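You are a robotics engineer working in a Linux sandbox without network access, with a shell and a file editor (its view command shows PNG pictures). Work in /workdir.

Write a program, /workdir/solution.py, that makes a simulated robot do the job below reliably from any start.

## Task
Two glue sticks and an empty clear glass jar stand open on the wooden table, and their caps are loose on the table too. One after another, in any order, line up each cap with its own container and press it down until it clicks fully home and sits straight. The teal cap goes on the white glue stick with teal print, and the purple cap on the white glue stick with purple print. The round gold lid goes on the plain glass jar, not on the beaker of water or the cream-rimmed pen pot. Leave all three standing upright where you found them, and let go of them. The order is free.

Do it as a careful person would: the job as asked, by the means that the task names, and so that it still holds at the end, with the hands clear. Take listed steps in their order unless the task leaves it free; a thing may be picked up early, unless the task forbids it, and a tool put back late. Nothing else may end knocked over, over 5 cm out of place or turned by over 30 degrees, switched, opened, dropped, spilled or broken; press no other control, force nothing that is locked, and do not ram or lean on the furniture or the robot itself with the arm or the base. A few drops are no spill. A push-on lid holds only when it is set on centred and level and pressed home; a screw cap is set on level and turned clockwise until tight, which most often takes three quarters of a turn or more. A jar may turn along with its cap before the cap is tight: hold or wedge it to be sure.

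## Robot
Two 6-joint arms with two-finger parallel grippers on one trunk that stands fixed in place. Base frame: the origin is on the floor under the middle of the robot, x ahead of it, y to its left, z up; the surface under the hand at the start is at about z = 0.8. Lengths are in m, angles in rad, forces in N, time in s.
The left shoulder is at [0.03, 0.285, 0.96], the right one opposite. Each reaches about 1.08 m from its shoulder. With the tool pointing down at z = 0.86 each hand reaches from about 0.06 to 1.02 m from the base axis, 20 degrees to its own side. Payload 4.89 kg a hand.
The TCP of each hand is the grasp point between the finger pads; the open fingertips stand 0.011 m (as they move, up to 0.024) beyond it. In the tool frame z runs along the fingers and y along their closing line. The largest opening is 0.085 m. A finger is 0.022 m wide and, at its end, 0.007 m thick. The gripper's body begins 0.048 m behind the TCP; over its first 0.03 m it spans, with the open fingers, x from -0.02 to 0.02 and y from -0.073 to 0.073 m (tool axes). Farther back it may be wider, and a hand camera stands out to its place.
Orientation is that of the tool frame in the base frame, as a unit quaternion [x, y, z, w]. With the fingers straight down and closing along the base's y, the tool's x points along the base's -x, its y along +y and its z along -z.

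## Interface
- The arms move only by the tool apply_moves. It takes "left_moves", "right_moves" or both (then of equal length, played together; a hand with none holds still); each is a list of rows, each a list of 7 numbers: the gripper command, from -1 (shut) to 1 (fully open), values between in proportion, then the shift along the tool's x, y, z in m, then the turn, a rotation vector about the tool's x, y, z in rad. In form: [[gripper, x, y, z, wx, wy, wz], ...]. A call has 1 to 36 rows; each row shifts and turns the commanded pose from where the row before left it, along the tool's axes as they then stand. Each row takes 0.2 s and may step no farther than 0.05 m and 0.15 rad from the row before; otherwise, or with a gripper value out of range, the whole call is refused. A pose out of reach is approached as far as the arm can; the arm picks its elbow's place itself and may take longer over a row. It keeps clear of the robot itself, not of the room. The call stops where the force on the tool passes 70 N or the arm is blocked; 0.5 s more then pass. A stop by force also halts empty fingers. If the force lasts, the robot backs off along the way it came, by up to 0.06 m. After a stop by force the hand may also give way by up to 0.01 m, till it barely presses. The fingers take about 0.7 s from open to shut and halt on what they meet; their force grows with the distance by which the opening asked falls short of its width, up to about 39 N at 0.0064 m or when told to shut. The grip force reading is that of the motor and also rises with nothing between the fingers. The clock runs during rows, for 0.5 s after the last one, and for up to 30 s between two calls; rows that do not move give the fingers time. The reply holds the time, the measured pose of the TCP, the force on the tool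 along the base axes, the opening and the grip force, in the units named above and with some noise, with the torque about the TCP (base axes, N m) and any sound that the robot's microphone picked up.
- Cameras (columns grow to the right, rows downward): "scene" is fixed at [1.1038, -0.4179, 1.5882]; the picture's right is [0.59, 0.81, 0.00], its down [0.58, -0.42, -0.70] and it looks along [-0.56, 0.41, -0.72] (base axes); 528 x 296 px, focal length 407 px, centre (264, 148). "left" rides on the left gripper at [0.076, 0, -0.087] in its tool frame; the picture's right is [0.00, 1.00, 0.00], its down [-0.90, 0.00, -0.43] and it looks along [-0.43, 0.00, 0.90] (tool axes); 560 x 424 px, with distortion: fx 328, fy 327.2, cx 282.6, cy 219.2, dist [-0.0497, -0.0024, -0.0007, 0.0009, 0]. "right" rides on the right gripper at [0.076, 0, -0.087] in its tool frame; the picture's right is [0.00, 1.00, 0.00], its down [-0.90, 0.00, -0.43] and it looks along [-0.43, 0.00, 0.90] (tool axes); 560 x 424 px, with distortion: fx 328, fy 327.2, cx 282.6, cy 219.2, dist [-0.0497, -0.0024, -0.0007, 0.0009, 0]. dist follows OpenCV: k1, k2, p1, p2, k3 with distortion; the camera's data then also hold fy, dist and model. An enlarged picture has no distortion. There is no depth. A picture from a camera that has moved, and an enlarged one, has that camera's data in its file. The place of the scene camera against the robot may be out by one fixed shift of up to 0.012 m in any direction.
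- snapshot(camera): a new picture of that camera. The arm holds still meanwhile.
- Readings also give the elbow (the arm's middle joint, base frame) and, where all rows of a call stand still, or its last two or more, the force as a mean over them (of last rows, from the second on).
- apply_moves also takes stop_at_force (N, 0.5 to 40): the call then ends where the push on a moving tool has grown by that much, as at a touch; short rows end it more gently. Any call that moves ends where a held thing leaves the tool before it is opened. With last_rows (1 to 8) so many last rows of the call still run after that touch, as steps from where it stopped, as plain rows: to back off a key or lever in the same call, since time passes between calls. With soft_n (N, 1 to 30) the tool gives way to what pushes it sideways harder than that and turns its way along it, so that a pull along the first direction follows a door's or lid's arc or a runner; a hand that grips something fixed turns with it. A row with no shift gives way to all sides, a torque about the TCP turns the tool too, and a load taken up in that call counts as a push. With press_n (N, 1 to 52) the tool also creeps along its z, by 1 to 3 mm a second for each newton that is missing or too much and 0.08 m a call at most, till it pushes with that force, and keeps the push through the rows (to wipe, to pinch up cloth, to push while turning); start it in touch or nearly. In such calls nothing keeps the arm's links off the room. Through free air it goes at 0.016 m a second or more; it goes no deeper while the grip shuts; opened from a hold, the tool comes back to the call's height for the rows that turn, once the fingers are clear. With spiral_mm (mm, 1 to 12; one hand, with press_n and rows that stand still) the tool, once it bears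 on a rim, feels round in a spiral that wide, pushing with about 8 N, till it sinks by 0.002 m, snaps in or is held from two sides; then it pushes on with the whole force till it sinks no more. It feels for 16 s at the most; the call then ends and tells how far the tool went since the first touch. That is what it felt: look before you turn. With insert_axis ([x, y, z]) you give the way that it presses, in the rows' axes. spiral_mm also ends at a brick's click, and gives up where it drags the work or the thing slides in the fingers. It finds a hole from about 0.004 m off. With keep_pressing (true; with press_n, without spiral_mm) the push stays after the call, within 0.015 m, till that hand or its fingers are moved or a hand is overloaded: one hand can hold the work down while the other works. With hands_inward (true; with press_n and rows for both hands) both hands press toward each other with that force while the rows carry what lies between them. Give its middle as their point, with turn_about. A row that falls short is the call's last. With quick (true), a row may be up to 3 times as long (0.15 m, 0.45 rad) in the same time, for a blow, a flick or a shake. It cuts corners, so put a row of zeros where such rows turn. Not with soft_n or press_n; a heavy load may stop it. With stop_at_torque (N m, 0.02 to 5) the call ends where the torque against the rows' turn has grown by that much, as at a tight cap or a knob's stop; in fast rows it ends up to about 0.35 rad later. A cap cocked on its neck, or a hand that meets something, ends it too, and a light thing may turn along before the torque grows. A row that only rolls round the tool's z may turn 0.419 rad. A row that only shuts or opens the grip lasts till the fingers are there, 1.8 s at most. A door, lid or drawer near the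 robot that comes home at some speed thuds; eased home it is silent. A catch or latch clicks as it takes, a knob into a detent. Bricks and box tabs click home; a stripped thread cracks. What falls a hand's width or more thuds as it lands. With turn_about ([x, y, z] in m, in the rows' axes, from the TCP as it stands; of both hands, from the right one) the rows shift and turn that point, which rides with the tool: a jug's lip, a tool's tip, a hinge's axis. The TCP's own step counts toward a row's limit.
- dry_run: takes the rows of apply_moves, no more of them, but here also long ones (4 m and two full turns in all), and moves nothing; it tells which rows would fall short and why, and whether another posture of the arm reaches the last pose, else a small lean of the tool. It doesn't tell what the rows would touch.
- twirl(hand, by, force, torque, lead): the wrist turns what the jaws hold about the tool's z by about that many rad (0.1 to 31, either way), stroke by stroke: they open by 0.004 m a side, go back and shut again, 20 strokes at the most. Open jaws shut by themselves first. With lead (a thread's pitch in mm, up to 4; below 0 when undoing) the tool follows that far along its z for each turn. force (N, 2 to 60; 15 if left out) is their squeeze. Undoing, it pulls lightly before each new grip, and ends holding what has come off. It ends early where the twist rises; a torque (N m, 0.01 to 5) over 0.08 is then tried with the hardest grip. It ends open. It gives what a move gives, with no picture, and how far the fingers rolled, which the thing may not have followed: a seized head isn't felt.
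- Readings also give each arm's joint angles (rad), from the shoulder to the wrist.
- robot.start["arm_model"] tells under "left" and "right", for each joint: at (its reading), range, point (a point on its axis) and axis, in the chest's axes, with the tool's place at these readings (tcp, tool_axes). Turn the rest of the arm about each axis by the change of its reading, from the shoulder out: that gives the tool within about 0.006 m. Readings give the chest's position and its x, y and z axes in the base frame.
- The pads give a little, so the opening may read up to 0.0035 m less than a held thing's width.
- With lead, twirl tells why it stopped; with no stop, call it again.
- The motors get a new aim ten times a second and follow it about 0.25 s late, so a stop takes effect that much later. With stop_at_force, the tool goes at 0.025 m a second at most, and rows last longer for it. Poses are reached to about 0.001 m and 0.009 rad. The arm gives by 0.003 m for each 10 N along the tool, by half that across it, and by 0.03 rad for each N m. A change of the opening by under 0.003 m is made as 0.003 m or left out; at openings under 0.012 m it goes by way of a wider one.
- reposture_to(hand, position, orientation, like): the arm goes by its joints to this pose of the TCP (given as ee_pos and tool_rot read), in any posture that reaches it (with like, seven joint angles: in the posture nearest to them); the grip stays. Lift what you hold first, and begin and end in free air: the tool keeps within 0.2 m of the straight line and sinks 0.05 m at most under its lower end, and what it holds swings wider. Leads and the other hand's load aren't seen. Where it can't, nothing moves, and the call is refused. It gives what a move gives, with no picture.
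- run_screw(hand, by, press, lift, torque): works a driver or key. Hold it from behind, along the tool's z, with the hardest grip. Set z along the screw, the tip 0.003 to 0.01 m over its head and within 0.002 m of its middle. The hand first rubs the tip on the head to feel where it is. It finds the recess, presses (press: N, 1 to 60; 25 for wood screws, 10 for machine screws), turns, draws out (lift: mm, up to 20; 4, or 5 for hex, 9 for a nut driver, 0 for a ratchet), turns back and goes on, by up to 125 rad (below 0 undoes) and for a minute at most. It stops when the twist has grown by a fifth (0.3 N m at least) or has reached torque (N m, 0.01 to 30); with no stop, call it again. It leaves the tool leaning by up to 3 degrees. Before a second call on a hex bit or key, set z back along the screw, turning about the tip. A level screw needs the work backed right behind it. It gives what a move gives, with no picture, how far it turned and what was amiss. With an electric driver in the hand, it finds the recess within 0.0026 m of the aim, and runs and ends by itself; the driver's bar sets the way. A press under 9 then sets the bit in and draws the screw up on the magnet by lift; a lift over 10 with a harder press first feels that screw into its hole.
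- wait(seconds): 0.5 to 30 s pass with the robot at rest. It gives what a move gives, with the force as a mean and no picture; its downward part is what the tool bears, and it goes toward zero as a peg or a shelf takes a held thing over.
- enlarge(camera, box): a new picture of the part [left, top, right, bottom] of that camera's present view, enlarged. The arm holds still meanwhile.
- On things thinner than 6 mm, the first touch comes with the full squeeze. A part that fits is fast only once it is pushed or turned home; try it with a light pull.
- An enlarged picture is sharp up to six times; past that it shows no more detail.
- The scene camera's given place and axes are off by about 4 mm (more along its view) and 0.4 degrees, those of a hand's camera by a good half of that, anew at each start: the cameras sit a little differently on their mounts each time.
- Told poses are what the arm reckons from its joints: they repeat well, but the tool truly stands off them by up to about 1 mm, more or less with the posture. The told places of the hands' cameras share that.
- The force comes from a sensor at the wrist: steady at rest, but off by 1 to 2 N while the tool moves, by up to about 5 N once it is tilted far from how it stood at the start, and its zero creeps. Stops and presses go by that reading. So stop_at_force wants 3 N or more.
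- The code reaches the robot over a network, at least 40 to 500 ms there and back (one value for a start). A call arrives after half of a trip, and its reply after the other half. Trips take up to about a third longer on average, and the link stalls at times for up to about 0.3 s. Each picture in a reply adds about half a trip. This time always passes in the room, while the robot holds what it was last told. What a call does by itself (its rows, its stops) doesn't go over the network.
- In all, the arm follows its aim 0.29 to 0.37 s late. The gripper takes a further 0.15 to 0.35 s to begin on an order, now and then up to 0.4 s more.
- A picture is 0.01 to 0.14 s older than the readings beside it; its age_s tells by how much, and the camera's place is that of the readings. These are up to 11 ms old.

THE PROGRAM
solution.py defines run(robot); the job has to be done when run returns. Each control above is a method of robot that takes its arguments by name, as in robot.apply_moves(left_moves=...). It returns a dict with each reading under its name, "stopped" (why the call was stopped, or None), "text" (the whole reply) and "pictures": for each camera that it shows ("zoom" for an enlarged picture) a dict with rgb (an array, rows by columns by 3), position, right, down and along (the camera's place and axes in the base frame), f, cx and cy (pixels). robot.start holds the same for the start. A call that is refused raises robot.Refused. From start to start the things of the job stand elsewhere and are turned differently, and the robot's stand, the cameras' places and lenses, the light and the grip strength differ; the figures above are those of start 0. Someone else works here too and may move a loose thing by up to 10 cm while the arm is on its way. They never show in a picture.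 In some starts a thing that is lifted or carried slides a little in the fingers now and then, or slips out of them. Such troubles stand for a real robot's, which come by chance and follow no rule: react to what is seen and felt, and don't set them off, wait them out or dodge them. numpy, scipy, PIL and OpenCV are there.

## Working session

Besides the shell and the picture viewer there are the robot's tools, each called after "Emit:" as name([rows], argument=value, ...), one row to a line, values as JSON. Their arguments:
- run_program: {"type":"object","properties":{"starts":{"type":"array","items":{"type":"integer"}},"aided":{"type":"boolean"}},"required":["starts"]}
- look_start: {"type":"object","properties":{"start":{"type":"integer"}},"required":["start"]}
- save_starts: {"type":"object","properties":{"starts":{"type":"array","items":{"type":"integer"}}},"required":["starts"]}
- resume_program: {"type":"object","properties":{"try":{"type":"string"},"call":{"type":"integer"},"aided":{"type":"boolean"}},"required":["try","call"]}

Start 0 reads:
t: 0.0
left_ee_pos: [0.5323, 0.1763, 1.0667]
left_tool_rot: [-0.001, 1.0, 0.0, 0.0]
left_wrist_force: [0.0, 0.0, 0.0]
left_wrist_torque: [0.0, 0.0, 0.0]
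left_width: 0.0852
left_grip_force: 0.0
left_joint angles: [0.222, 0.07, 0.0, 1.695, 1.765, 1.571, 0.223]
left_elbow: [0.0869, 0.4071, 1.3841]
right_ee_pos: [0.5558, -0.3811, 1.0922]
right_tool_rot: [0.001, 1.0, 0.001, 0.002]
right_wrist_force: [0.0, 0.0, 0.0]
right_wrist_torque: [0.0, 0.0, 0.0]
right_width: 0.0852
right_grip_force: 0.0
right_joint angles: [-0.195, -0.024, 0.0, 1.726, 1.703, 1.567, -0.195]
right_elbow: [0.0509, -0.4108, 1.3851]
chest position: [0.0, 0.0002, 0.9599]
chest axes: [[1.0, 0.0002, 0.0], [-0.0002, 1.0, 0.0], [0.0, 0.0, 1.0]]
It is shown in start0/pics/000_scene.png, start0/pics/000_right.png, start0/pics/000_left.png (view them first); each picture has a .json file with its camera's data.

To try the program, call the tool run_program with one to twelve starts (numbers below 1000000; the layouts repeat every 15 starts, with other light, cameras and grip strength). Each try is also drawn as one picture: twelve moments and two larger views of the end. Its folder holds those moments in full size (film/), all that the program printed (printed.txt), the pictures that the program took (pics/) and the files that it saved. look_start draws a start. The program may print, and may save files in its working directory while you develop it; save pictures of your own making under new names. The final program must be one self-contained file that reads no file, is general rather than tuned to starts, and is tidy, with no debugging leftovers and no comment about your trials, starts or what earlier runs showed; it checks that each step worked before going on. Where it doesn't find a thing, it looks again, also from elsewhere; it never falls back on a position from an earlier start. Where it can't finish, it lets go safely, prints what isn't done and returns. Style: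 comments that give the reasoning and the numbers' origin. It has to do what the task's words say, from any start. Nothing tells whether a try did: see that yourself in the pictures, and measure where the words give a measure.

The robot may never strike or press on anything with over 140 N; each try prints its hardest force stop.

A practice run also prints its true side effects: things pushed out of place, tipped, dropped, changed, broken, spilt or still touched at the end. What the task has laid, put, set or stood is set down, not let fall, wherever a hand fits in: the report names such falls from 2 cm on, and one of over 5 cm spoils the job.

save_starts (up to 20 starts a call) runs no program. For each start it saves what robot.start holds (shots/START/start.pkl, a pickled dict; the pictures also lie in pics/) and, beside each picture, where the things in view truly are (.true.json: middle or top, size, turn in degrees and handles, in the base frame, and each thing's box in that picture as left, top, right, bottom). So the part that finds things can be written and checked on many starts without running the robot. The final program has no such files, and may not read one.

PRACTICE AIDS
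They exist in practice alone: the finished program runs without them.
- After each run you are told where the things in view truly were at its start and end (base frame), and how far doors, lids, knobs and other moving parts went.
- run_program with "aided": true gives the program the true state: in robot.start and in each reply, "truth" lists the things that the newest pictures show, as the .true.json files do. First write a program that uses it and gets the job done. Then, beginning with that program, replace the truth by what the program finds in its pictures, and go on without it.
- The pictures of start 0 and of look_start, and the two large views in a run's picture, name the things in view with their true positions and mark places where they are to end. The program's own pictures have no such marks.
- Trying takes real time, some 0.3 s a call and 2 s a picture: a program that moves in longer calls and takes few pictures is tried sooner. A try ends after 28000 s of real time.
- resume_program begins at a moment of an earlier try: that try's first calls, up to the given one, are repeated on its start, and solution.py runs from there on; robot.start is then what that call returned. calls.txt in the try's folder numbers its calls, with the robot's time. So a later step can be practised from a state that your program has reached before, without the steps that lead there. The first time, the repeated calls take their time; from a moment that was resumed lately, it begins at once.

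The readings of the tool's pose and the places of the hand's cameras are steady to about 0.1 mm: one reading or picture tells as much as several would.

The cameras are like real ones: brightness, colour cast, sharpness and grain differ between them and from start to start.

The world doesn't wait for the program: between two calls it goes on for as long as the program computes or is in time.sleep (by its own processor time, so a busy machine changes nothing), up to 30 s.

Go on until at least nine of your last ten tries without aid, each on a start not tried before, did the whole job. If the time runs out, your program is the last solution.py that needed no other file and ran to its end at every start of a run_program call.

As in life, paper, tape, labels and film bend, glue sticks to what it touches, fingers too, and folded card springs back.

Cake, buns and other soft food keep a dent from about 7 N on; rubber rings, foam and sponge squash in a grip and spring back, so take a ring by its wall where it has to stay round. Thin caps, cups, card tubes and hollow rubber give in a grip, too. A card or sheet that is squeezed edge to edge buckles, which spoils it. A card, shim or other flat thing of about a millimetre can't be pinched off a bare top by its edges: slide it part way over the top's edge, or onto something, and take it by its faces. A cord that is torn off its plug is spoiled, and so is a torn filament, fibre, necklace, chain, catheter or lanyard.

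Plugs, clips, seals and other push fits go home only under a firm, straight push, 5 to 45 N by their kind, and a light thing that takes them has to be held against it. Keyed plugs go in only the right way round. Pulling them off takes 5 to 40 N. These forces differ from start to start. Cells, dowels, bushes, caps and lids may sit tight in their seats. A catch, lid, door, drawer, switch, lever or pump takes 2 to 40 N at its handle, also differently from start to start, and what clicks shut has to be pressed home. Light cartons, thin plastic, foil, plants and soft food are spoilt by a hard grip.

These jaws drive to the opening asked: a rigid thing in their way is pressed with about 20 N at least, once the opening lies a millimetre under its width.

```bash
cd /workdir; ls -laR . | head -50; cat start0/pics/*.json; nproc; python3 -V; pip list 2>/dev/null
```

```text
.:
total 16
drwxr-xr-x  4 agent agent 4096 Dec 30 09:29 .
drwxr-xr-x 22 root  root  4096 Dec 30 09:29 ..
drwxr-xr-x  2 agent agent 4096 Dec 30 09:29 pics
drwxr-xr-x  3 agent agent 4096 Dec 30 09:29 start0

./pics:
total 8
drwxr-xr-x 2 agent agent 4096 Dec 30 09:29 .
drwxr-xr-x 4 agent agent 4096 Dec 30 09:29 ..

./start0:
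total 12
drwxr-xr-x 3 agent agent 4096 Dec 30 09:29 .
drwxr-xr-x 4 agent agent 4096 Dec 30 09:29 ..
drwxr-xr-x 2 agent agent 4096 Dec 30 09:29 pics

./start0/pics:
total 968
drwxr-xr-x 2 agent agent   4096 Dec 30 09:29 .
drwxr-xr-x 3 agent agent   4096 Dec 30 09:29 ..
-rw-r--r-- 1 agent agent    275 Jan  1  1970 000_left.json
-rw-r--r-- 1 agent agent 343885 Jan  1  1970 000_left.png
-rw-r--r-- 1 agent agent    275 Jan  1  1970 000_right.json
-rw-r--r-- 1 agent agent 346643 Jan  1  1970 000_right.png
-rw-r--r-- 1 agent agent    198 Jan  1  1970 000_scene.json
-rw-r--r-- 1 agent agent 276383 Jan  1  1970 000_scene.png
{"position": [0.4564, 0.1755, 1.1534], "right": [-0.0006, 1.0, -0.0012], "down": [0.9026, 0.001, 0.4304], "along": [0.4304, -0.0009, -0.9026], "f": 328.0, "cx": 282.6, "cy": 219.2, "fy": 327.2, "dist": [-0.0497, -0.0024, -0.0007, 0.0009, 0], "model": "radial", "age_s": 0.12}{"position": [0.4796, -0.3816, 1.1788], "right": [0.0014, 1.0, 0.0015], "down": [0.9017, -0.002, 0.4324], "along": [0.4324, 0.0008, -0.9017], "f": 328.0, "cx": 282.6, "cy": 219.2, "fy": 327.2, "dist": [-0.0497, -0.0024, -0.0007, 0.0009, 0], "model": "radial", "age_s": 0.124}{"position": [1.1038, -0.4179, 1.5882], "right": [0.5914, 0.8064, 0.0], "down": [0.5789, -0.4246, -0.6961], "along": [-0.5613, 0.4117, -0.7179], "f": 406.6, "cx": 264.0, "cy": 148.0, "age_s": 0.127}2
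Python 3.13.15
```

View /workdir/start0/pics/000_scene.png

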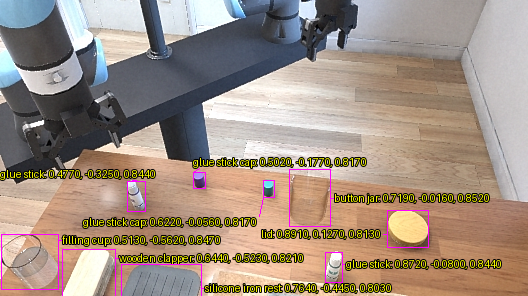

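View /workdir/start0/pics/000_right.png

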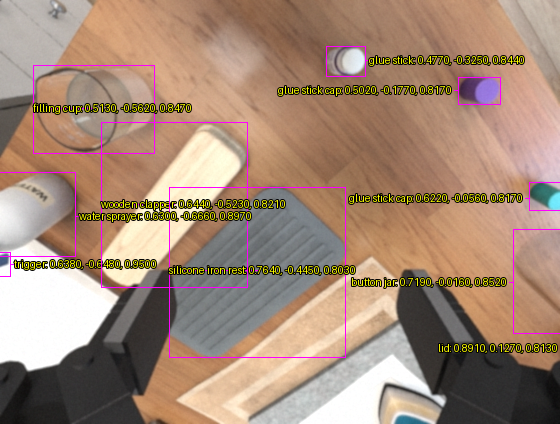

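View /workdir/start0/pics/000_left.png

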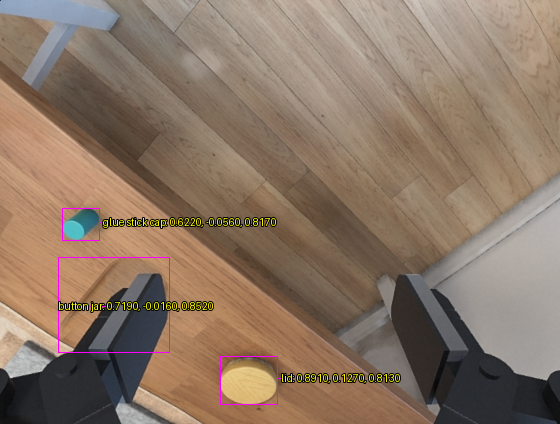

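Emit:
save_starts(starts=[0,1,2,3,4,5,6,7,8,9,10,11,12,13,14])

```text
shots/0: start.pkl, pics/000_scene.true.json, pics/000_right.true.json, pics/000_left.true.json
shots/1: start.pkl, pics/000_scene.true.json, pics/000_right.true.json, pics/000_left.true.json
shots/2: start.pkl, pics/000_scene.true.json, pics/000_right.true.json, pics/000_left.true.json
shots/3: start.pkl, pics/000_scene.true.json, pics/000_right.true.json, pics/000_left.true.json
shots/4: start.pkl, pics/000_scene.true.json, pics/000_right.true.json, pics/000_left.true.json
shots/5: start.pkl, pics/000_scene.true.json, pics/000_right.true.json, pics/000_left.true.json
shots/6: start.pkl, pics/000_scene.true.json, pics/000_right.true.json, pics/000_left.true.json
shots/7: start.pkl, pics/000_scene.true.json, pics/000_right.true.json, pics/000_left.true.json
shots/8: start.pkl, pics/000_scene.true.json, pics/000_right.true.json, pics/000_left.true.json
shots/9: start.pkl, pics/000_scene.true.json, pics/000_right.true.json, pics/000_left.true.json
shots/10: start.pkl, pics/000_scene.true.json, pics/000_right.true.json, pics/000_left.true.json
shots/11: start.pkl, pics/000_scene.true.json, pics/000_right.true.json, pics/000_left.true.json
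shots/12: start.pkl, pics/000_scene.true.json, pics/000_right.true.json, pics/000_left.true.json
shots/13: start.pkl, pics/000_scene.true.json, pics/000_right.true.json, pics/000_left.true.json
shots/14: start.pkl, pics/000_scene.true.json, pics/000_right.true.json, pics/000_left.true.json
```

Emit:
look_start(start=1)

```text
t: 0.0
left_ee_pos: [0.4616, 0.1102, 1.1694]
left_tool_rot: [0.0, 1.0, 0.0, 0.0]
left_wrist_force: [0.0, 0.0, 0.0]
left_wrist_torque: [0.0, 0.0, 0.0]
left_width: 0.0853
left_grip_force: 0.1
left_joint angles: [0.389, -0.005, 0.0, 1.508, 1.504, 1.571, 0.389]
left_elbow: [0.0551, 0.4141, 1.3851]
right_ee_pos: [0.5436, -0.2647, 1.0659]
right_tool_rot: [0.0, 1.0, 0.0, 0.0]
right_wrist_force: [0.0, 0.0, 0.0]
right_wrist_torque: [0.0, 0.0, 0.0]
right_width: 0.0853
right_grip_force: 0.0
right_joint angles: [0.044, 0.012, 0.0, 1.756, 1.77, 1.571, 0.044]
right_elbow: [0.0649, -0.4131, 1.3851]
chest position: [0.0001, -0.0002, 0.96]
chest axes: [[1.0, 0.0, 0.0], [0.0, 1.0, 0.0], [0.0, 0.0, 1.0]]
pictures: runs/002_start1/pics/000_scene.png, runs/002_start1/pics/000_right.png, runs/002_start1/pics/000_left.png
```

```bash
cd /workdir; ls shots/0 shots/0/pics; cat shots/0/pics/000_scene.true.json; python3 -c "
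import pickle,numpy as np
s=pickle.load(open('shots/0/start.pkl','rb'))
for k,v in s.items():
    if k=='pictures':
        for c,p in v.items(): print(c,{a:(b if a!='rgb' else b.shape) for a,b in p.items()})
    else: print(k,repr(v))
"; python3 -c "import cv2,scipy,numpy;print(cv2.__version__,scipy.__version__,numpy.__version__)"; python3 -c "import torch"; python3 -c "import sklearn"; python3 -c "import matplotlib"; which gcc g++ cc; free -g
```

```text
shots/0:
pics
start.pkl

shots/0/pics:
000_left.json
000_left.png
000_left.true.json
000_right.json
000_right.png
000_right.true.json
000_scene.json
000_scene.png
000_scene.true.json
{"time_s": 0.0, "things": [{"name": "glue stick", "centre": [0.872, -0.08, 0.844], "size": [0.025, 0.025, 0.088], "yaw": 48.0, "tilt": 0, "foot_top_z": [0.8, 0.887], "box": [325, 252, 342, 282]}, {"name": "glue stick", "centre": [0.477, -0.325, 0.844], "size": [0.025, 0.025, 0.088], "yaw": 10.0, "tilt": 0, "foot_top_z": [0.8, 0.887], "box": [127, 181, 145, 211]}, {"name": "button jar", "centre": [0.719, -0.016, 0.852], "size": [0.085, 0.085, 0.104], "yaw": 70.0, "tilt": 0, "foot_top_z": [0.8, 0.904], "box": [289, 169, 330, 226]}, {"name": "filling cup", "centre": [0.513, -0.562, 0.847], "size": [0.075, 0.071, 0.095], "yaw": 45.0, "tilt": 0, "foot_top_z": [0.8, 0.895], "box": [1, 234, 58, 289]}, {"name": "trigger", "centre": [0.638, -0.648, 0.95], "handles": [[0.64, -0.644, 0.937]], "moves": "turns", "axis": [-0.91, 0.42, 0.0], "pivot": [0.638, -0.65, 0.971], "now": -0.0, "shut_open": [0.0, 17.0]}, {"name": "wooden clapper", "centre": [0.644, -0.523, 0.821], "size": [0.24, 0.064, 0.042], "yaw": -42.0, "tilt": 0, "foot_top_z": [0.8, 0.842], "box": [62, 249, 115, 296]}, {"name": "glue stick cap", "centre": [0.502, -0.177, 0.817], "size": [0.025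, 0.025, 0.035], "yaw": -135.0, "tilt": 0, "foot_top_z": [0.8, 0.835], "box": [193, 172, 205, 188]}, {"name": "glue stick cap", "centre": [0.622, -0.056, 0.817], "size": [0.025, 0.025, 0.035], "yaw": -135.0, "tilt": 0, "foot_top_z": [0.8, 0.835], "box": [263, 180, 274, 197]}, {"name": "silicone iron rest", "centre": [0.764, -0.445, 0.803], "size": [0.3, 0.15, 0.007], "yaw": -45.0, "tilt": 0, "foot_top_z": [0.8, 0.807], "box": [121, 264, 201, 296]}, {"name": "water sprayer", "centre": [0.63, -0.666, 0.897], "size": [0.079, 0.06, 0.195], "yaw": -115.0, "tilt": 0, "foot_top_z": [0.8, 0.995]}, {"name": "lid", "centre": [0.891, 0.127, 0.813], "size": [0.085, 0.085, 0.025], "yaw": -135.0, "tilt": 0, "foot_top_z": [0.8, 0.825], "box": [387, 210, 428, 247]}]}stopped None
text 't: 0.0\nleft_ee_pos: [0.5323, 0.1763, 1.0667]\nleft_tool_rot: [-0.001, 1.0, 0.0, 0.0]\nleft_wrist_force: [0.0, 0.0, 0.0]\nleft_wrist_torque: [0.0, 0.0, 0.0]\nleft_width: 0.0852\nleft_grip_force: 0.0\nleft_joint angles: [0.222, 0.07, 0.0, 1.695, 1.765, 1.571, 0.223]\nleft_elbow: [0.0869, 0.4071, 1.3841]\nright_ee_pos: [0.5558, -0.3811, 1.0922]\nright_tool_rot: [0.001, 1.0, 0.001, 0.002]\nright_wrist_force: [0.0, 0.0, 0.0]\nright_wrist_torque: [0.0, 0.0, 0.0]\nright_width: 0.0852\nright_grip_force: 0.0\nright_joint angles: [-0.195, -0.024, 0.0, 1.726, 1.703, 1.567, -0.195]\nright_elbow: [0.0509, -0.4108, 1.3851]\nchest position: [0.0, 0.0002, 0.9599]\nchest axes: [[1.0, 0.0002, 0.0], [-0.0002, 1.0, 0.0], [0.0, 0.0, 1.0]]'
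t 0.0
left_ee_pos [0.5323, 0.1763, 1.0667]
left_tool_rot [-0.001, 1.0, 0.0, 0.0]
left_wrist_force [0.0, 0.0, 0.0]
left_wrist_torque [0.0, 0.0, 0.0]
left_width 0.0852
left_grip_force 0.0
left_joint angles [0.222, 0.07, 0.0, 1.695, 1.765, 1.571, 0.223]
left_elbow [0.0869, 0.4071, 1.3841]
right_ee_pos [0.5558, -0.3811, 1.0922]
right_tool_rot [0.001, 1.0, 0.001, 0.002]
right_wrist_force [0.0, 0.0, 0.0]
right_wrist_torque [0.0, 0.0, 0.0]
right_width 0.0852
right_grip_force 0.0
right_joint angles [-0.195, -0.024, 0.0, 1.726, 1.703, 1.567, -0.195]
right_elbow [0.0509, -0.4108, 1.3851]
chest position [0.0, 0.0002, 0.9599]
chest axes [[1.0, 0.0002, 0.0], [-0.0002, 1.0, 0.0], [0.0, 0.0, 1.0]]
scene {'position': array([ 1.1038, -0.4179,  1.5882]), 'right': array([0.5914, 0.8064, 0.    ]), 'down': array([ 0.5789, -0.4246, -0.6961]), 'along': array([-0.5613,  0.4117, -0.7179]), 'f': 406.6, 'cx': 264.0, 'cy': 148.0, 'age_s': 0.127, 'rgb': (296, 528, 3)}
right {'position': array([ 0.4796, -0.3816,  1.1788]), 'right': array([0.0014, 1.    , 0.0015]), 'down': array([ 0.9017, -0.002 ,  0.4324]), 'along': array([ 4.324e-01,  8.000e-04, -9.017e-01]), 'f': 328.0, 'cx': 282.6, 'cy': 219.2, 'fy': 327.2, 'dist': array([-0.0497, -0.0024, -0.0007,  0.0009,  0.    ]), 'model': 'radial', 'age_s': 0.124, 'rgb': (424, 560, 3)}
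left {'position': array([0.4564, 0.1755, 1.1534]), 'right': array([-6.0e-04,  1.0e+00, -1.2e-03]), 'down': array([0.9026, 0.001 , 0.4304]), 'along': array([ 4.304e-01, -9.000e-04, -9.026e-01]), 'f': 328.0, 'cx': 282.6, 'cy': 219.2, 'fy': 327.2, 'dist': array([-0.0497, -0.0024, -0.0007,  0.0009,  0.    ]), 'model': 'radial', 'age_s': 0.12, 'rgb': (424, 560, 3)}
arm_model {'left': {'at': [0.22166, 0.06929, 0.0, 1.69437, 1.76418, 1.57027, 0.22253], 'range': [[-2.96706, 2.96706], [-1.65806, 1.95477], [0.0, 0.0], [0.03491, 2.86234], [-1.15192, 4.76475], [-2.96706, 2.96706], [-3.05433, 3.05433]], 'point': [[0.06, 0.42, 0.0], [0.0297, 0.2854, 0.0], [0.0297, 0.2854, 0.0], [0.0872, 0.4067, 0.424], [0.4625, 0.3221, 0.3488], [0.4346, 0.1982, 0.3488], [0.5321, 0.1762, 0.2489]], 'axis': [[0.0, 0.0, -1.0], [0.2199, 0.9755, 0.0], [0.0, 0.0, 0.0], [0.2199, 0.9755, 0.0], [-0.2199, -0.9755, 0.0], [0.9755, -0.2199, 0.0004], [-0.0003, 0.0006, 1.0]], 'slides': [False, False, False, False, False, False, False], 'tcp': [0.5322, 0.1761, 0.1068], 'tool_axes': [[-1.0, -0.0009, -0.0003], [-0.0009, 1.0, -0.0006], [0.0003, -0.0006, -1.0]]}, 'right': {'at': [-0.19618, -0.02496, 0.0, 1.72613, 1.70344, 1.568, -0.19495], 'range': [[-2.96706, 2.96706], [-1.65806, 1.95477], [0.0, 0.0], [0.03491, 2.86234], [-1.15192, 4.76475], [-2.96706, 2.96706], [-3.05433, 3.05433]], 'point': [[0.06, -0.42, 0.0], [0.0869, -0.2846, 0.0], [0.0869, -0.2846, 0.0], [0.051, -0.4111, 0.4249], [0.4322, -0.4868, 0.3739], [0.4569, -0.3623, 0.3739], [0.5553, -0.3815, 0.2742]], 'axis': [[0.0, 0.0, 1.0], [0.1949, 0.9808, 0.0], [0.0, 0.0, 0.0], [0.1949, 0.9808, 0.0], [-0.1949, -0.9808, 0.0], [-0.9808, 0.1949, -0.0023], [0.0028, 0.0022, -1.0]], 'slides': [False, False, False, False, False, False, False], 'tcp': [0.5557, -0.3812, 0.1321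], 'tool_axes': [[-1.0, 0.0011, -0.0028], [0.0011, 1.0, 0.0022], [0.0028, 0.0022, -1.0]]}}
4.12.0 1.16.1 2.3.5
               total        used        free      shared  buff/cache   available
Mem:               3           0           3           0           0           3
Swap:              0           0           0Traceback (most recent call last):
  File "<string>", line 1, in <module>
    import torch
ModuleNotFoundError: No module named 'torch'
Traceback (most recent call last):
  File "<string>", line 1, in <module>
    import sklearn
ModuleNotFoundError: No module named 'sklearn'
Traceback (most recent call last):
  File "<string>", line 1, in <module>
    import matplotlib
ModuleNotFoundError: No module named 'matplotlib'
which: no gcc in (/usr/local/sbin:/usr/local/bin:/usr/sbin:/usr/bin:/sbin:/bin)
which: no g++ in (/usr/local/sbin:/usr/local/bin:/usr/sbin:/usr/bin:/sbin:/bin)
which: no cc in (/usr/local/sbin:/usr/local/bin:/usr/sbin:/usr/bin:/sbin:/bin)
```

```bash
cd /workdir; cat > montage.py <<'E'
import sys,numpy as np
from PIL import Image,ImageDraw
def montage(files,out,cols=3,scale=1,labels=None):
    ims=[(Image.open(f).convert('RGB') if isinstance(f,str) else Image.fromarray(f)) for f in files]
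    ims=[i.resize((int(i.width*scale),int(i.height*scale)),Image.LANCZOS) for i in ims]
    w=max(i.width for i in ims);h=max(i.height for i in ims)
    M=Image.new('RGB',(w*cols,h*((len(ims)+cols-1)//cols)))
    for k,i in enumerate(ims):
        M.paste(i,(k%cols*w,k//cols*h))
        ImageDraw.Draw(M).text((k%cols*w+3,k//cols*h+3),str(labels[k] if labels else (files[k][-32:] if isinstance(files[k],str) else k)),fill=(255,255,0))
    M.save(out)
if __name__=='__main__':
    montage(sys.argv[4:],sys.argv[1],int(sys.argv[2]),float(sys.argv[3]))
E
mkdir -p v; python3 montage.py v/scenes.png 3 1 $(for i in $(seq 0 14); do echo shots/$i/pics/000_scene.png; done)
```

```text
(no output)
```

View /workdir/v/scenes.png

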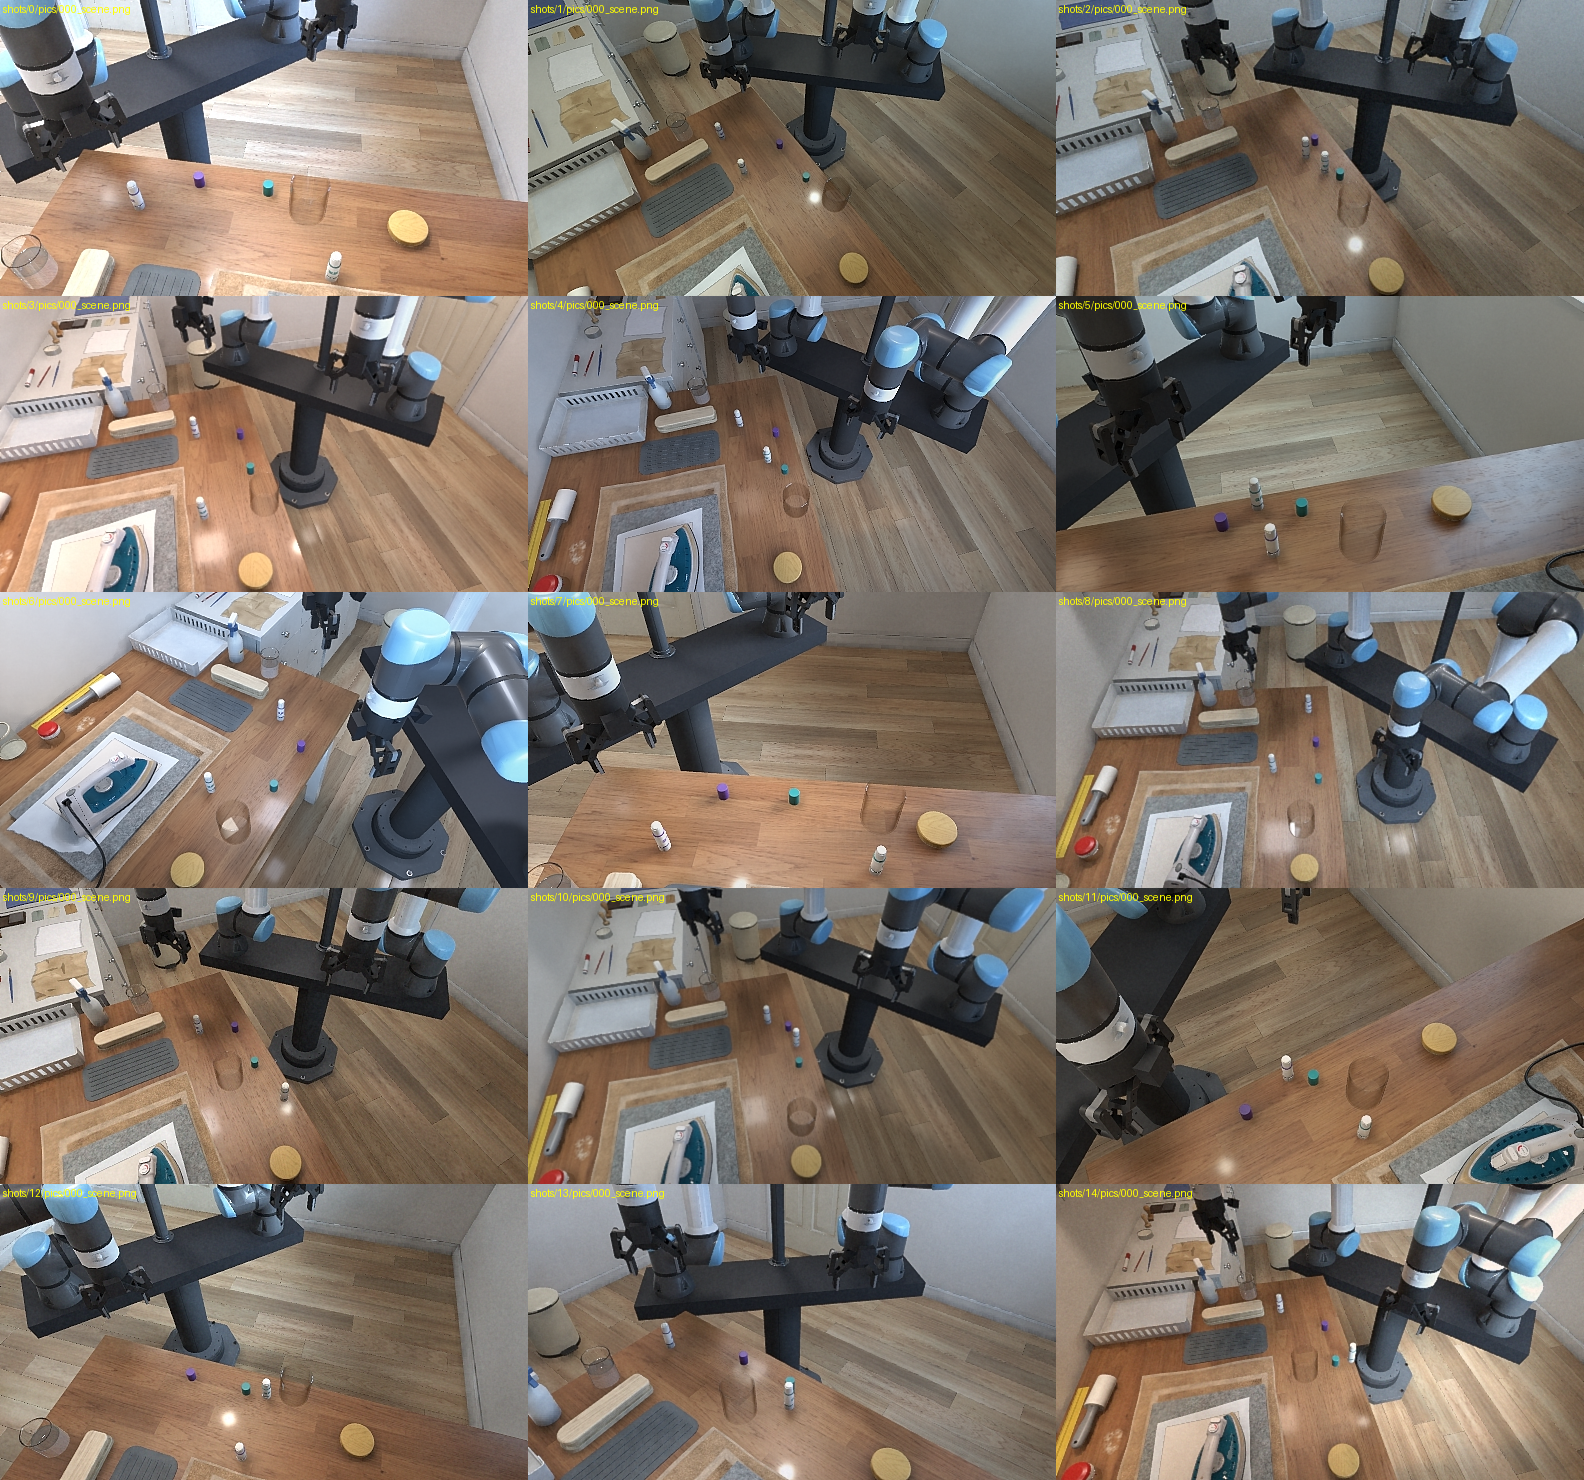

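```bash
cd /workdir; cat > tab.py <<'E'
import json,pickle,numpy as np,sys
for i in map(int,sys.argv[1:]):
    s=pickle.load(open(f'shots/{i}/start.pkl','rb'))
    T={}
    for c in ['scene','left','right']:
        for t in json.load(open(f'shots/{i}/pics/000_{c}.true.json'))['things']:
            T[(t['name'],tuple(t['centre']))]=t
    print(i,'L',s['left_ee_pos'],'R',s['right_ee_pos'],'cam',s['pictures']['scene']['position'],s['pictures']['scene']['f'],s['pictures']['left']['f'],s['pictures']['left']['rgb'].shape)
    print('   ',' | '.join(f"{k[0].replace('glue stick','gs')} {k[1][0]:.3f},{k[1][1]:.3f},{k[1][2]:.3f}"+(f" d{t['size'][0]} h{t['size'][2]}" if i<2 and 'size' in t else '') for k,t in sorted(T.items()) if i<2 or any(w in k[0] for w in['glue','jar','lid','cup','pen'])))
E
python3 tab.py $(seq 0 14); python3 - <<'E'
import json,glob,collections
S=collections.defaultdict(set)
for f in glob.glob('/workdir/shots/*/pics/*.true.json'):
    for t in json.load(open(f))['things']:
        if 'size' in t: S[t['name']].add((tuple(t['size']),tuple(t['foot_top_z'])))
for k,v in S.items(): print(k,v)
E
```

```text
0 L [0.5323, 0.1763, 1.0667] R [0.5558, -0.3811, 1.0922] cam [ 1.1038 -0.4179  1.5882] 406.6 328.0 (424, 560, 3)
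    button jar 0.719,-0.016,0.852 d0.085 h0.104 | filling cup 0.513,-0.562,0.847 d0.075 h0.095 | gs 0.477,-0.325,0.844 d0.025 h0.088 | gs 0.872,-0.080,0.844 d0.025 h0.088 | gs cap 0.502,-0.177,0.817 d0.025 h0.035 | gs cap 0.622,-0.056,0.817 d0.025 h0.035 | lid 0.891,0.127,0.813 d0.085 h0.025 | silicone iron rest 0.764,-0.445,0.803 d0.3 h0.007 | trigger 0.638,-0.648,0.950 | water sprayer 0.630,-0.666,0.897 d0.079 h0.195 | wooden clapper 0.644,-0.523,0.821 d0.24 h0.042
1 L [0.4616, 0.1102, 1.1694] R [0.5436, -0.2647, 1.0659] cam [1.1213 0.0415 1.7183] 278.9 328.0 (424, 560, 3)
    button jar 0.756,0.121,0.852 d0.085 h0.104 | filling cup 0.583,-0.491,0.847 d0.075 h0.095 | gs 0.571,-0.338,0.844 d0.025 h0.088 | gs 0.705,-0.211,0.844 d0.025 h0.088 | gs cap 0.573,-0.106,0.817 d0.025 h0.035 | gs cap 0.693,0.014,0.817 d0.025 h0.035 | silicone iron rest 0.834,-0.375,0.803 d0.3 h0.007 | trigger 0.709,-0.578,0.950 | water sprayer 0.701,-0.596,0.897 d0.079 h0.195 | wooden clapper 0.714,-0.453,0.821 d0.24 h0.042
2 L [0.5361, 0.1629, 1.142] R [0.6429, -0.3844, 1.1031] cam [1.2411 0.0974 1.5844] 312.3 328.0 (424, 560, 3)
    button jar 0.777,0.046,0.852 | filling cup 0.548,-0.527,0.847 | gs 0.605,-0.151,0.844 | gs 0.646,-0.074,0.844 | gs cap 0.537,-0.141,0.817 | gs cap 0.658,-0.021,0.817
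3 L [0.5624, 0.2899, 1.1401] R [0.5103, -0.2323, 1.1219] cam [1.1444 0.3903 1.5439] 288.0 328.0 (424, 560, 3)
    button jar 0.744,0.153,0.852 | filling cup 0.548,-0.456,0.847 | gs 0.612,-0.218,0.844 | gs 0.865,0.021,0.844 | gs cap 0.537,-0.071,0.817 | gs cap 0.658,0.049,0.817
4 L [0.5321, 0.176, 1.0696] R [0.5028, -0.2488, 1.0844] cam [1.0253 0.2418 1.682 ] 266.1 328.0 (424, 560, 3)
    button jar 0.749,0.083,0.852 | filling cup 0.548,-0.527,0.847 | gs 0.573,-0.295,0.844 | gs 0.651,-0.101,0.844 | gs cap 0.537,-0.141,0.817 | gs cap 0.658,-0.021,0.817
5 L [0.5463, 0.1252, 1.086] R [0.4988, -0.2558, 1.0867] cam [ 0.9493 -0.5085  1.516 ] 406.6 328.0 (424, 560, 3)
    button jar 0.768,-0.065,0.852 | filling cup 0.513,-0.562,0.847 | gs 0.531,-0.095,0.844 | gs 0.629,-0.171,0.844 | gs cap 0.502,-0.177,0.817 | gs cap 0.622,-0.057,0.817 | lid 0.891,0.127,0.813
6 L [0.5408, 0.1489, 1.1258] R [0.5212, -0.2066, 1.1602] cam [0.8284 0.4743 1.6711] 325.8 328.0 (424, 560, 3)
    button jar 0.827,0.115,0.852 | filling cup 0.583,-0.491,0.847 | gs 0.602,-0.252,0.844 | gs 0.875,-0.025,0.844 | gs cap 0.573,-0.106,0.817 | gs cap 0.693,0.014,0.817
7 L [0.5464, 0.1248, 1.1441] R [0.5836, -0.3434, 1.0806] cam [ 1.1323 -0.4184  1.5991] 406.6 328.0 (424, 560, 3)
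    button jar 0.857,0.058,0.852 | filling cup 0.583,-0.562,0.847 | gs 0.604,-0.349,0.844 | gs 0.936,-0.041,0.844 | gs cap 0.573,-0.177,0.817 | gs cap 0.693,-0.056,0.817
8 L [0.61, 0.2211, 1.0819] R [0.5971, -0.4364, 1.0767] cam [1.2275 0.4914 1.9389] 378.6 328.0 (424, 560, 3)
    button jar 0.827,0.058,0.852 | filling cup 0.548,-0.527,0.847 | gs 0.420,-0.288,0.844 | gs 0.730,-0.178,0.844 | gs cap 0.537,-0.141,0.817 | gs cap 0.658,-0.021,0.817 | lid 0.926,0.163,0.813
9 L [0.5463, 0.1259, 1.1307] R [0.5347, -0.4042, 1.0811] cam [1.1289 0.0883 1.6242] 282.7 328.0 (424, 560, 3)
    button jar 0.736,-0.148,0.852 | filling cup 0.548,-0.597,0.847 | gs 0.588,-0.332,0.844 | gs 0.742,0.035,0.844 | gs cap 0.537,-0.212,0.817 | gs cap 0.658,-0.092,0.817
10 L [0.5424, 0.1416, 1.1497] R [0.6072, -0.3892, 1.1651] cam [1.1066 0.2276 1.6445] 275.7 328.0 (424, 560, 3)
    button jar 0.836,0.093,0.852 | filling cup 0.548,-0.527,0.847 | gs 0.548,-0.233,0.844 | gs 0.583,-0.078,0.844 | gs cap 0.537,-0.141,0.817 | gs cap 0.658,-0.021,0.817
11 L [0.525, 0.1945, 1.0902] R [0.4699, -0.3043, 1.1658] cam [ 0.7354 -0.4586  1.6589] 406.6 328.0 (424, 560, 3)
    button jar 0.743,-0.057,0.852 | filling cup 0.513,-0.562,0.847 | gs 0.562,-0.061,0.844 | gs 0.760,-0.152,0.844 | gs cap 0.502,-0.177,0.817 | gs cap 0.622,-0.056,0.817
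12 L [0.4937, 0.2642, 1.1631] R [0.5159, -0.2191, 1.074] cam [ 1.1102 -0.18    1.6458] 319.4 328.0 (424, 560, 3)
    button jar 0.801,0.095,0.852 | filling cup 0.619,-0.527,0.847 | gs 0.767,0.023,0.844 | gs 0.885,-0.115,0.844 | gs cap 0.608,-0.141,0.817 | gs cap 0.728,-0.021,0.817
13 L [0.5486, 0.1165, 1.0762] R [0.5317, -0.3418, 1.1483] cam [ 1.2541 -0.1526  1.5495] 352.8 328.0 (424, 560, 3)
    button jar 0.680,-0.194,0.852 | filling cup 0.513,-0.562,0.847 | gs 0.397,-0.399,0.844 | gs 0.682,-0.068,0.844 | gs cap 0.502,-0.177,0.817 | gs cap 0.622,-0.056,0.817 | lid 0.891,0.127,0.813
14 L [0.5412, 0.1462, 1.0662] R [0.6049, -0.4403, 1.1375] cam [1.0789 0.2283 1.6021] 272.1 328.0 (424, 560, 3)
    button jar 0.675,-0.087,0.852 | filling cup 0.477,-0.527,0.847 | gs 0.482,-0.349,0.844 | gs 0.541,0.016,0.844 | gs cap 0.467,-0.141,0.817 | gs cap 0.587,-0.021,0.817 | lid 0.856,0.163,0.813
glue stick {((0.025, 0.025, 0.088), (0.8, 0.887))}
button jar {((0.085, 0.085, 0.104), (0.8, 0.904))}
glue stick cap {((0.025, 0.025, 0.035), (0.8, 0.835))}
filling cup {((0.075, 0.071, 0.095), (0.8, 0.895))}
wooden clapper {((0.24, 0.064, 0.042), (0.8, 0.842))}
silicone iron rest {((0.3, 0.15, 0.007), (0.8, 0.807))}
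water sprayer {((0.079, 0.06, 0.195), (0.8, 0.995))}
lid {((0.085, 0.085, 0.025), (0.8, 0.825))}
```

```bash
cd /workdir; cat > lib0.py <<'E'
import numpy as np, pickle, cv2, json
from scipy.spatial.transform import Rotation as Rot
DOWN=np.array([[-1.,0,0],[0,1,0],[0,0,-1]])
def rz(a): return Rot.from_rotvec([0,0,a]).as_matrix()
def tool(yaw=0,pitch=0):
    # pitch>0: fingers point forward (away along yaw)
    return rz(yaw)@Rot.from_rotvec([0,-pitch,0]).as_matrix()@DOWN
class B:
    def __init__(s,robot):
        s.r=robot; s.last=robot.start; s.g={'left':1.,'right':1.}; s.n=0; s.truth=robot.start.get('truth')
    def pose(s,h): return np.array(s.last[h+'_ee_pos']),Rot.from_quat(s.last[h+'_tool_rot']).as_matrix()
    def call(s,name,**k):
        r=getattr(s.r,name)(**k)
        if 'left_ee_pos' in r: s.last=r
        return r
    def rows(s,h,p,R,step=.04,turn=.14,g=None):
        p0,R0=s.pose(h)
        if R is None: R=R0
        w=Rot.from_matrix(R0.T@R).as_rotvec(); d=np.array(p)-p0
        n=int(max(1,np.ceil(np.linalg.norm(d)/step),np.ceil(np.linalg.norm(w)/turn)))
        if g is not None: s.g[h]=g
        out=[]
        for i in range(n):
            Ri=R0@Rot.from_rotvec(w*i/n).as_matrix()
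            out.append([s.g[h],*map(float,Ri.T@d/n),*map(float,w/n)])
        return out
    def go(s,h,p,R=None,step=.04,g=None,**k):
        rows=s.rows(h,p,R,step,g=g)
        for i in range(0,len(rows),36):
            r=s.call('apply_moves',**{h+'_moves':rows[i:i+36]},**k)
            if r['stopped']: print('STOP',r['stopped']); break
        return r
    def grip(s,h,g):
        s.g[h]=g
        return s.call('apply_moves',**{h+'_moves':[[g,0,0,0,0,0,0]]})
    def save(s,name,pic):
        pickle.dump(pic,open(name+'.pkl','wb')); cv2.imwrite(name+'.png',pic['rgb'][...,::-1])
    def show(s,h,tag=''):
        l=s.last; print(tag,h,'t',l['t'],l[h+'_ee_pos'],l[h+'_tool_rot'],'F',l[h+'_wrist_force'],'T',l[h+'_wrist_torque'],'w',l[h+'_width'],l[h+'_grip_force'],l['stopped'])
def proj(pic,P):
    d=np.asarray(P)-pic['position']; z=d@pic['along']; x=d@pic['right']/z; y=d@pic['down']/z
    if 'dist' in pic:
        k1,k2,p1,p2,k3=pic['dist']; r2=x*x+y*y; c=1+k1*r2+k2*r2*r2+k3*r2**3
        x,y=x*c+2*p1*x*y+p2*(r2+2*x*x),y*c+p1*(r2+2*y*y)+2*p2*x*y
    return np.stack([pic['cx']+pic['f']*x,pic['cy']+pic.get('fy',pic['f'])*y],-1)
CAMP=np.array([.076,0,-.087]); CAMA=np.array([-.43,0,.9026])
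def lookpose(P,dist,yaw,pitch):
    R=tool(yaw,pitch); return np.asarray(P)-R@CAMA*dist-R@CAMP,R
E
cat > e1.py <<'E'
def run(robot):
    b=B(robot)
    print(robot.start['truth'])
    r=robot.enlarge(camera='scene',box=[370,190,450,260]); print(r.keys(), r['text'], {k:(v if k!='rgb' else v.shape) for k,v in r['pictures']['zoom'].items()})
    b.save('z_lid',r['pictures']['zoom'])
    r=robot.enlarge(camera='scene',box=[270,160,350,235]); b.save('z_jar',r['pictures']['zoom'])
    r=robot.enlarge(camera='scene',box=[100,170,170,220]); b.save('z_gs',r['pictures']['zoom'])
    for name,h,P,yaw,pit,d in [('lid','left',[.891,.127,.813],0,0,.25),('lid2','left',[.891,.127,.813],0,.75,.25),('jar','left',[.719,-.016,.87],0,0,.25),('jar2','left',[.719,-.016,.87],-.5,.7,.25),
         ('gs','right',[.477,-.325,.86],0,0,.2),('gs2','right',[.477,-.325,.86],0.5,.6,.2),('cap','right',[.502,-.177,.82],0,0,.22)]:
        p,R=lookpose(P,d,yaw,pit)
        p0,R0=b.pose(h)
        b.go(h,[p0[0],p0[1],1.06],R0)
        b.go(h,[p[0],p[1],1.06],R)
        r=b.go(h,p,R); b.show(h,name); print(p)
        if name=='lid': print(r['text'],r.keys(),r['pictures'].keys())
        pic=robot.snapshot(camera=h)['pictures'][h]; b.save('n_'+name,pic)
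        u=proj(pic,P); w=80 if name[:2] in('li','ja') else 50
        r=robot.enlarge(camera=h,box=[int(u[0]-w),int(u[1]-w),int(u[0]+w),int(u[1]+w)]); b.save('nz_'+name,r['pictures']['zoom'])
        print({k:(v if k!='rgb' else v.shape) for k,v in r['pictures']['zoom'].items()})
        if name=='jar2':
            p0,R0=b.pose(h); b.go(h,p0+[0,0,.1],R0); b.go(h,[.5,.25,1.1],DOWN)
E
cat lib0.py e1.py > solution.py
```

```text
(no output)
```

Emit:
run_program(starts=[0], aided=true)

```text
start 0: the program ran to its end; ended at 49 s after 40 calls; force stops 0; side effects: none; picture: runs/003_start0/film.png
truly, at the start (base frame, m): glue stick middle [0.872, -0.08, 0.844], turned 48.0 degrees; glue stick middle [0.477, -0.325, 0.844], turned 10.0 degrees; button jar middle [0.719, -0.016, 0.852], turned 70.0 degrees; filling cup middle [0.513, -0.562, 0.847], turned 45.0 degrees; trigger middle [0.638, -0.648, 0.95], turned to -0.0 degrees (shut 0.0, open 17.0); wooden clapper middle [0.644, -0.523, 0.821], turned -42.0 degrees; glue stick cap middle [0.502, -0.177, 0.817], turned -135.0 degrees; glue stick cap middle [0.622, -0.056, 0.817], turned -135.0 degrees; silicone iron rest middle [0.764, -0.445, 0.803], turned -45.0 degrees; water sprayer middle [0.63, -0.666, 0.897], turned -115.0 degrees; lid middle [0.891, 0.127, 0.813], turned -135.0 degrees
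truly, at the end (base frame, m): glue stick middle [0.872, -0.08, 0.844], turned 48.0 degrees; glue stick middle [0.477, -0.325, 0.844], turned 10.0 degrees; button jar middle [0.719, -0.016, 0.852], turned 70.0 degrees; glue stick cap middle [0.502, -0.177, 0.817], turned -135.0 degrees; glue stick cap middle [0.622, -0.056, 0.817], turned -135.0 degrees; wooden clapper middle [0.644, -0.523, 0.821], turned -42.0 degrees; filling cup middle [0.513, -0.562, 0.847], turned 45.0 degrees; silicone iron rest middle [0.764, -0.445, 0.803], turned -45.0 degrees
truly, parts that move: trigger turns from 0 (shut) to 17 (open) degrees: -0 at the start, -0 to -0 on the way, -0 at the end; filler flap turns from 0 (shut) to 125 (open) degrees: 0 at the start, 0 to 0 on the way, 0 at the end; heat dial turns from 0 (shut) to 270 (open) degrees: 0 at the start, 0 to 0 on the way, 0 at the end
 13.4 [0.7721, 0.127, 0.8934] [0.001, 0.931, 0.0, 0.366] F [3.4, 3.2, 2.3] T [-0.3, 0.6, -0.31] w 0.0852 0.0 None
[0.77344259 0.127      0.89297704]
{'position': array([0.6577, 0.1271, 0.9049]), 'right': array([2.5e-03, 1.0e+00, 8.0e-04]), 'down': array([ 0.369 , -0.0016,  0.9294]), 'along': array([ 0.9294, -0.002 , -0.369 ]), 'f': 853.1, 'cx': 278.9, 'cy': 210.2, 'age_s': 0.129, 'rgb': (420, 560, 3)}
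jar left t 19.8 [0.6872, -0.0156, 1.0092] [0.001, 1.0, 0.0, 0.0] F [-0.3, 0.3, 0.4] T [-0.05, -0.03, 0.0] w 0.0852 0.0 None
[ 0.6875  -0.016    1.00865]
{'position': array([ 0.6118, -0.0161,  1.0953]), 'right': array([ 2.e-03,  1.e+00, -7.e-04]), 'down': array([ 0.9028, -0.0016,  0.43  ]), 'along': array([ 0.43  , -0.0015, -0.9028]), 'f': 853.6, 'cx': 278.9, 'cy': 212.9, 'age_s': 0.135, 'rgb': (420, 560, 3)}
jar2 left t 25.9 [0.6194, 0.0388, 0.9551] [0.232, 0.91, -0.084, 0.332] F [2.5, 2.5, 0.4] T [-0.23, 0.32, -0.32] w 0.0852 0.0 None
[0.61947046 0.03837324 0.95575251]
{'position': array([0.5192, 0.0929, 0.9725]), 'right': array([0.4777, 0.8785, 0.001 ]), 'down': array([ 0.3634, -0.1986,  0.9102]), 'along': array([ 0.7999, -0.4344, -0.4142]), 'f': 853.1, 'cx': 281.7, 'cy': 207.7, 'age_s': 0.133, 'rgb': (420, 560, 3)}
gs right t 34.8 [0.467, -0.3248, 0.9548] [0.001, 1.0, -0.003, -0.003] F [0.1, -0.1, -0.3] T [0.01, 0.0, 0.0] w 0.0852 0.1 None
[ 0.467   -0.325    0.95352]
{'position': array([ 0.3917, -0.3246,  1.0418]), 'right': array([ 0.0016,  1.    , -0.0047]), 'down': array([9.059e-01, 6.000e-04, 4.236e-01]), 'along': array([ 0.4236, -0.0049, -0.9059]), 'f': 1370.3, 'cx': 278.2, 'cy': 210.6, 'age_s': 0.127, 'rgb': (420, 560, 3)}
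gs2 right t 41.1 [0.4234, -0.3541, 0.932] [-0.238, 0.925, 0.073, 0.288] F [0.6, -0.9, -1.8] T [0.18, -0.03, 0.09] w 0.0852 0.0 None
[ 0.42341593 -0.35427311  0.93153896]
{'position': array([ 0.3256, -0.4081,  0.9605]), 'right': array([-0.4818,  0.8763, -0.0012]), 'down': array([0.437 , 0.2414, 0.8665]), 'along': array([ 0.7595,  0.417 , -0.4992]), 'f': 1371.5, 'cx': 282.5, 'cy': 219.1, 'age_s': 0.142, 'rgb': (420, 560, 3)}
cap right t 47.6 [0.4838, -0.1765, 0.932] [0.002, 1.0, 0.002, 0.0] F [-0.2, 0.1, 0.0] T [-0.01, -0.02, 0.01] w 0.0852 0.1 None
[ 0.4834   -0.177     0.931572]
{'position': array([ 0.408 , -0.177 ,  1.0191]), 'right': array([0.0032, 1.    , 0.0038]), 'down': array([ 0.9025, -0.0045,  0.4306]), 'along': array([ 0.4306,  0.002 , -0.9025]), 'f': 1371.5, 'cx': 286.8, 'cy': 219.1, 'age_s': 0.118, 'rgb': (420, 560, 3)}
```

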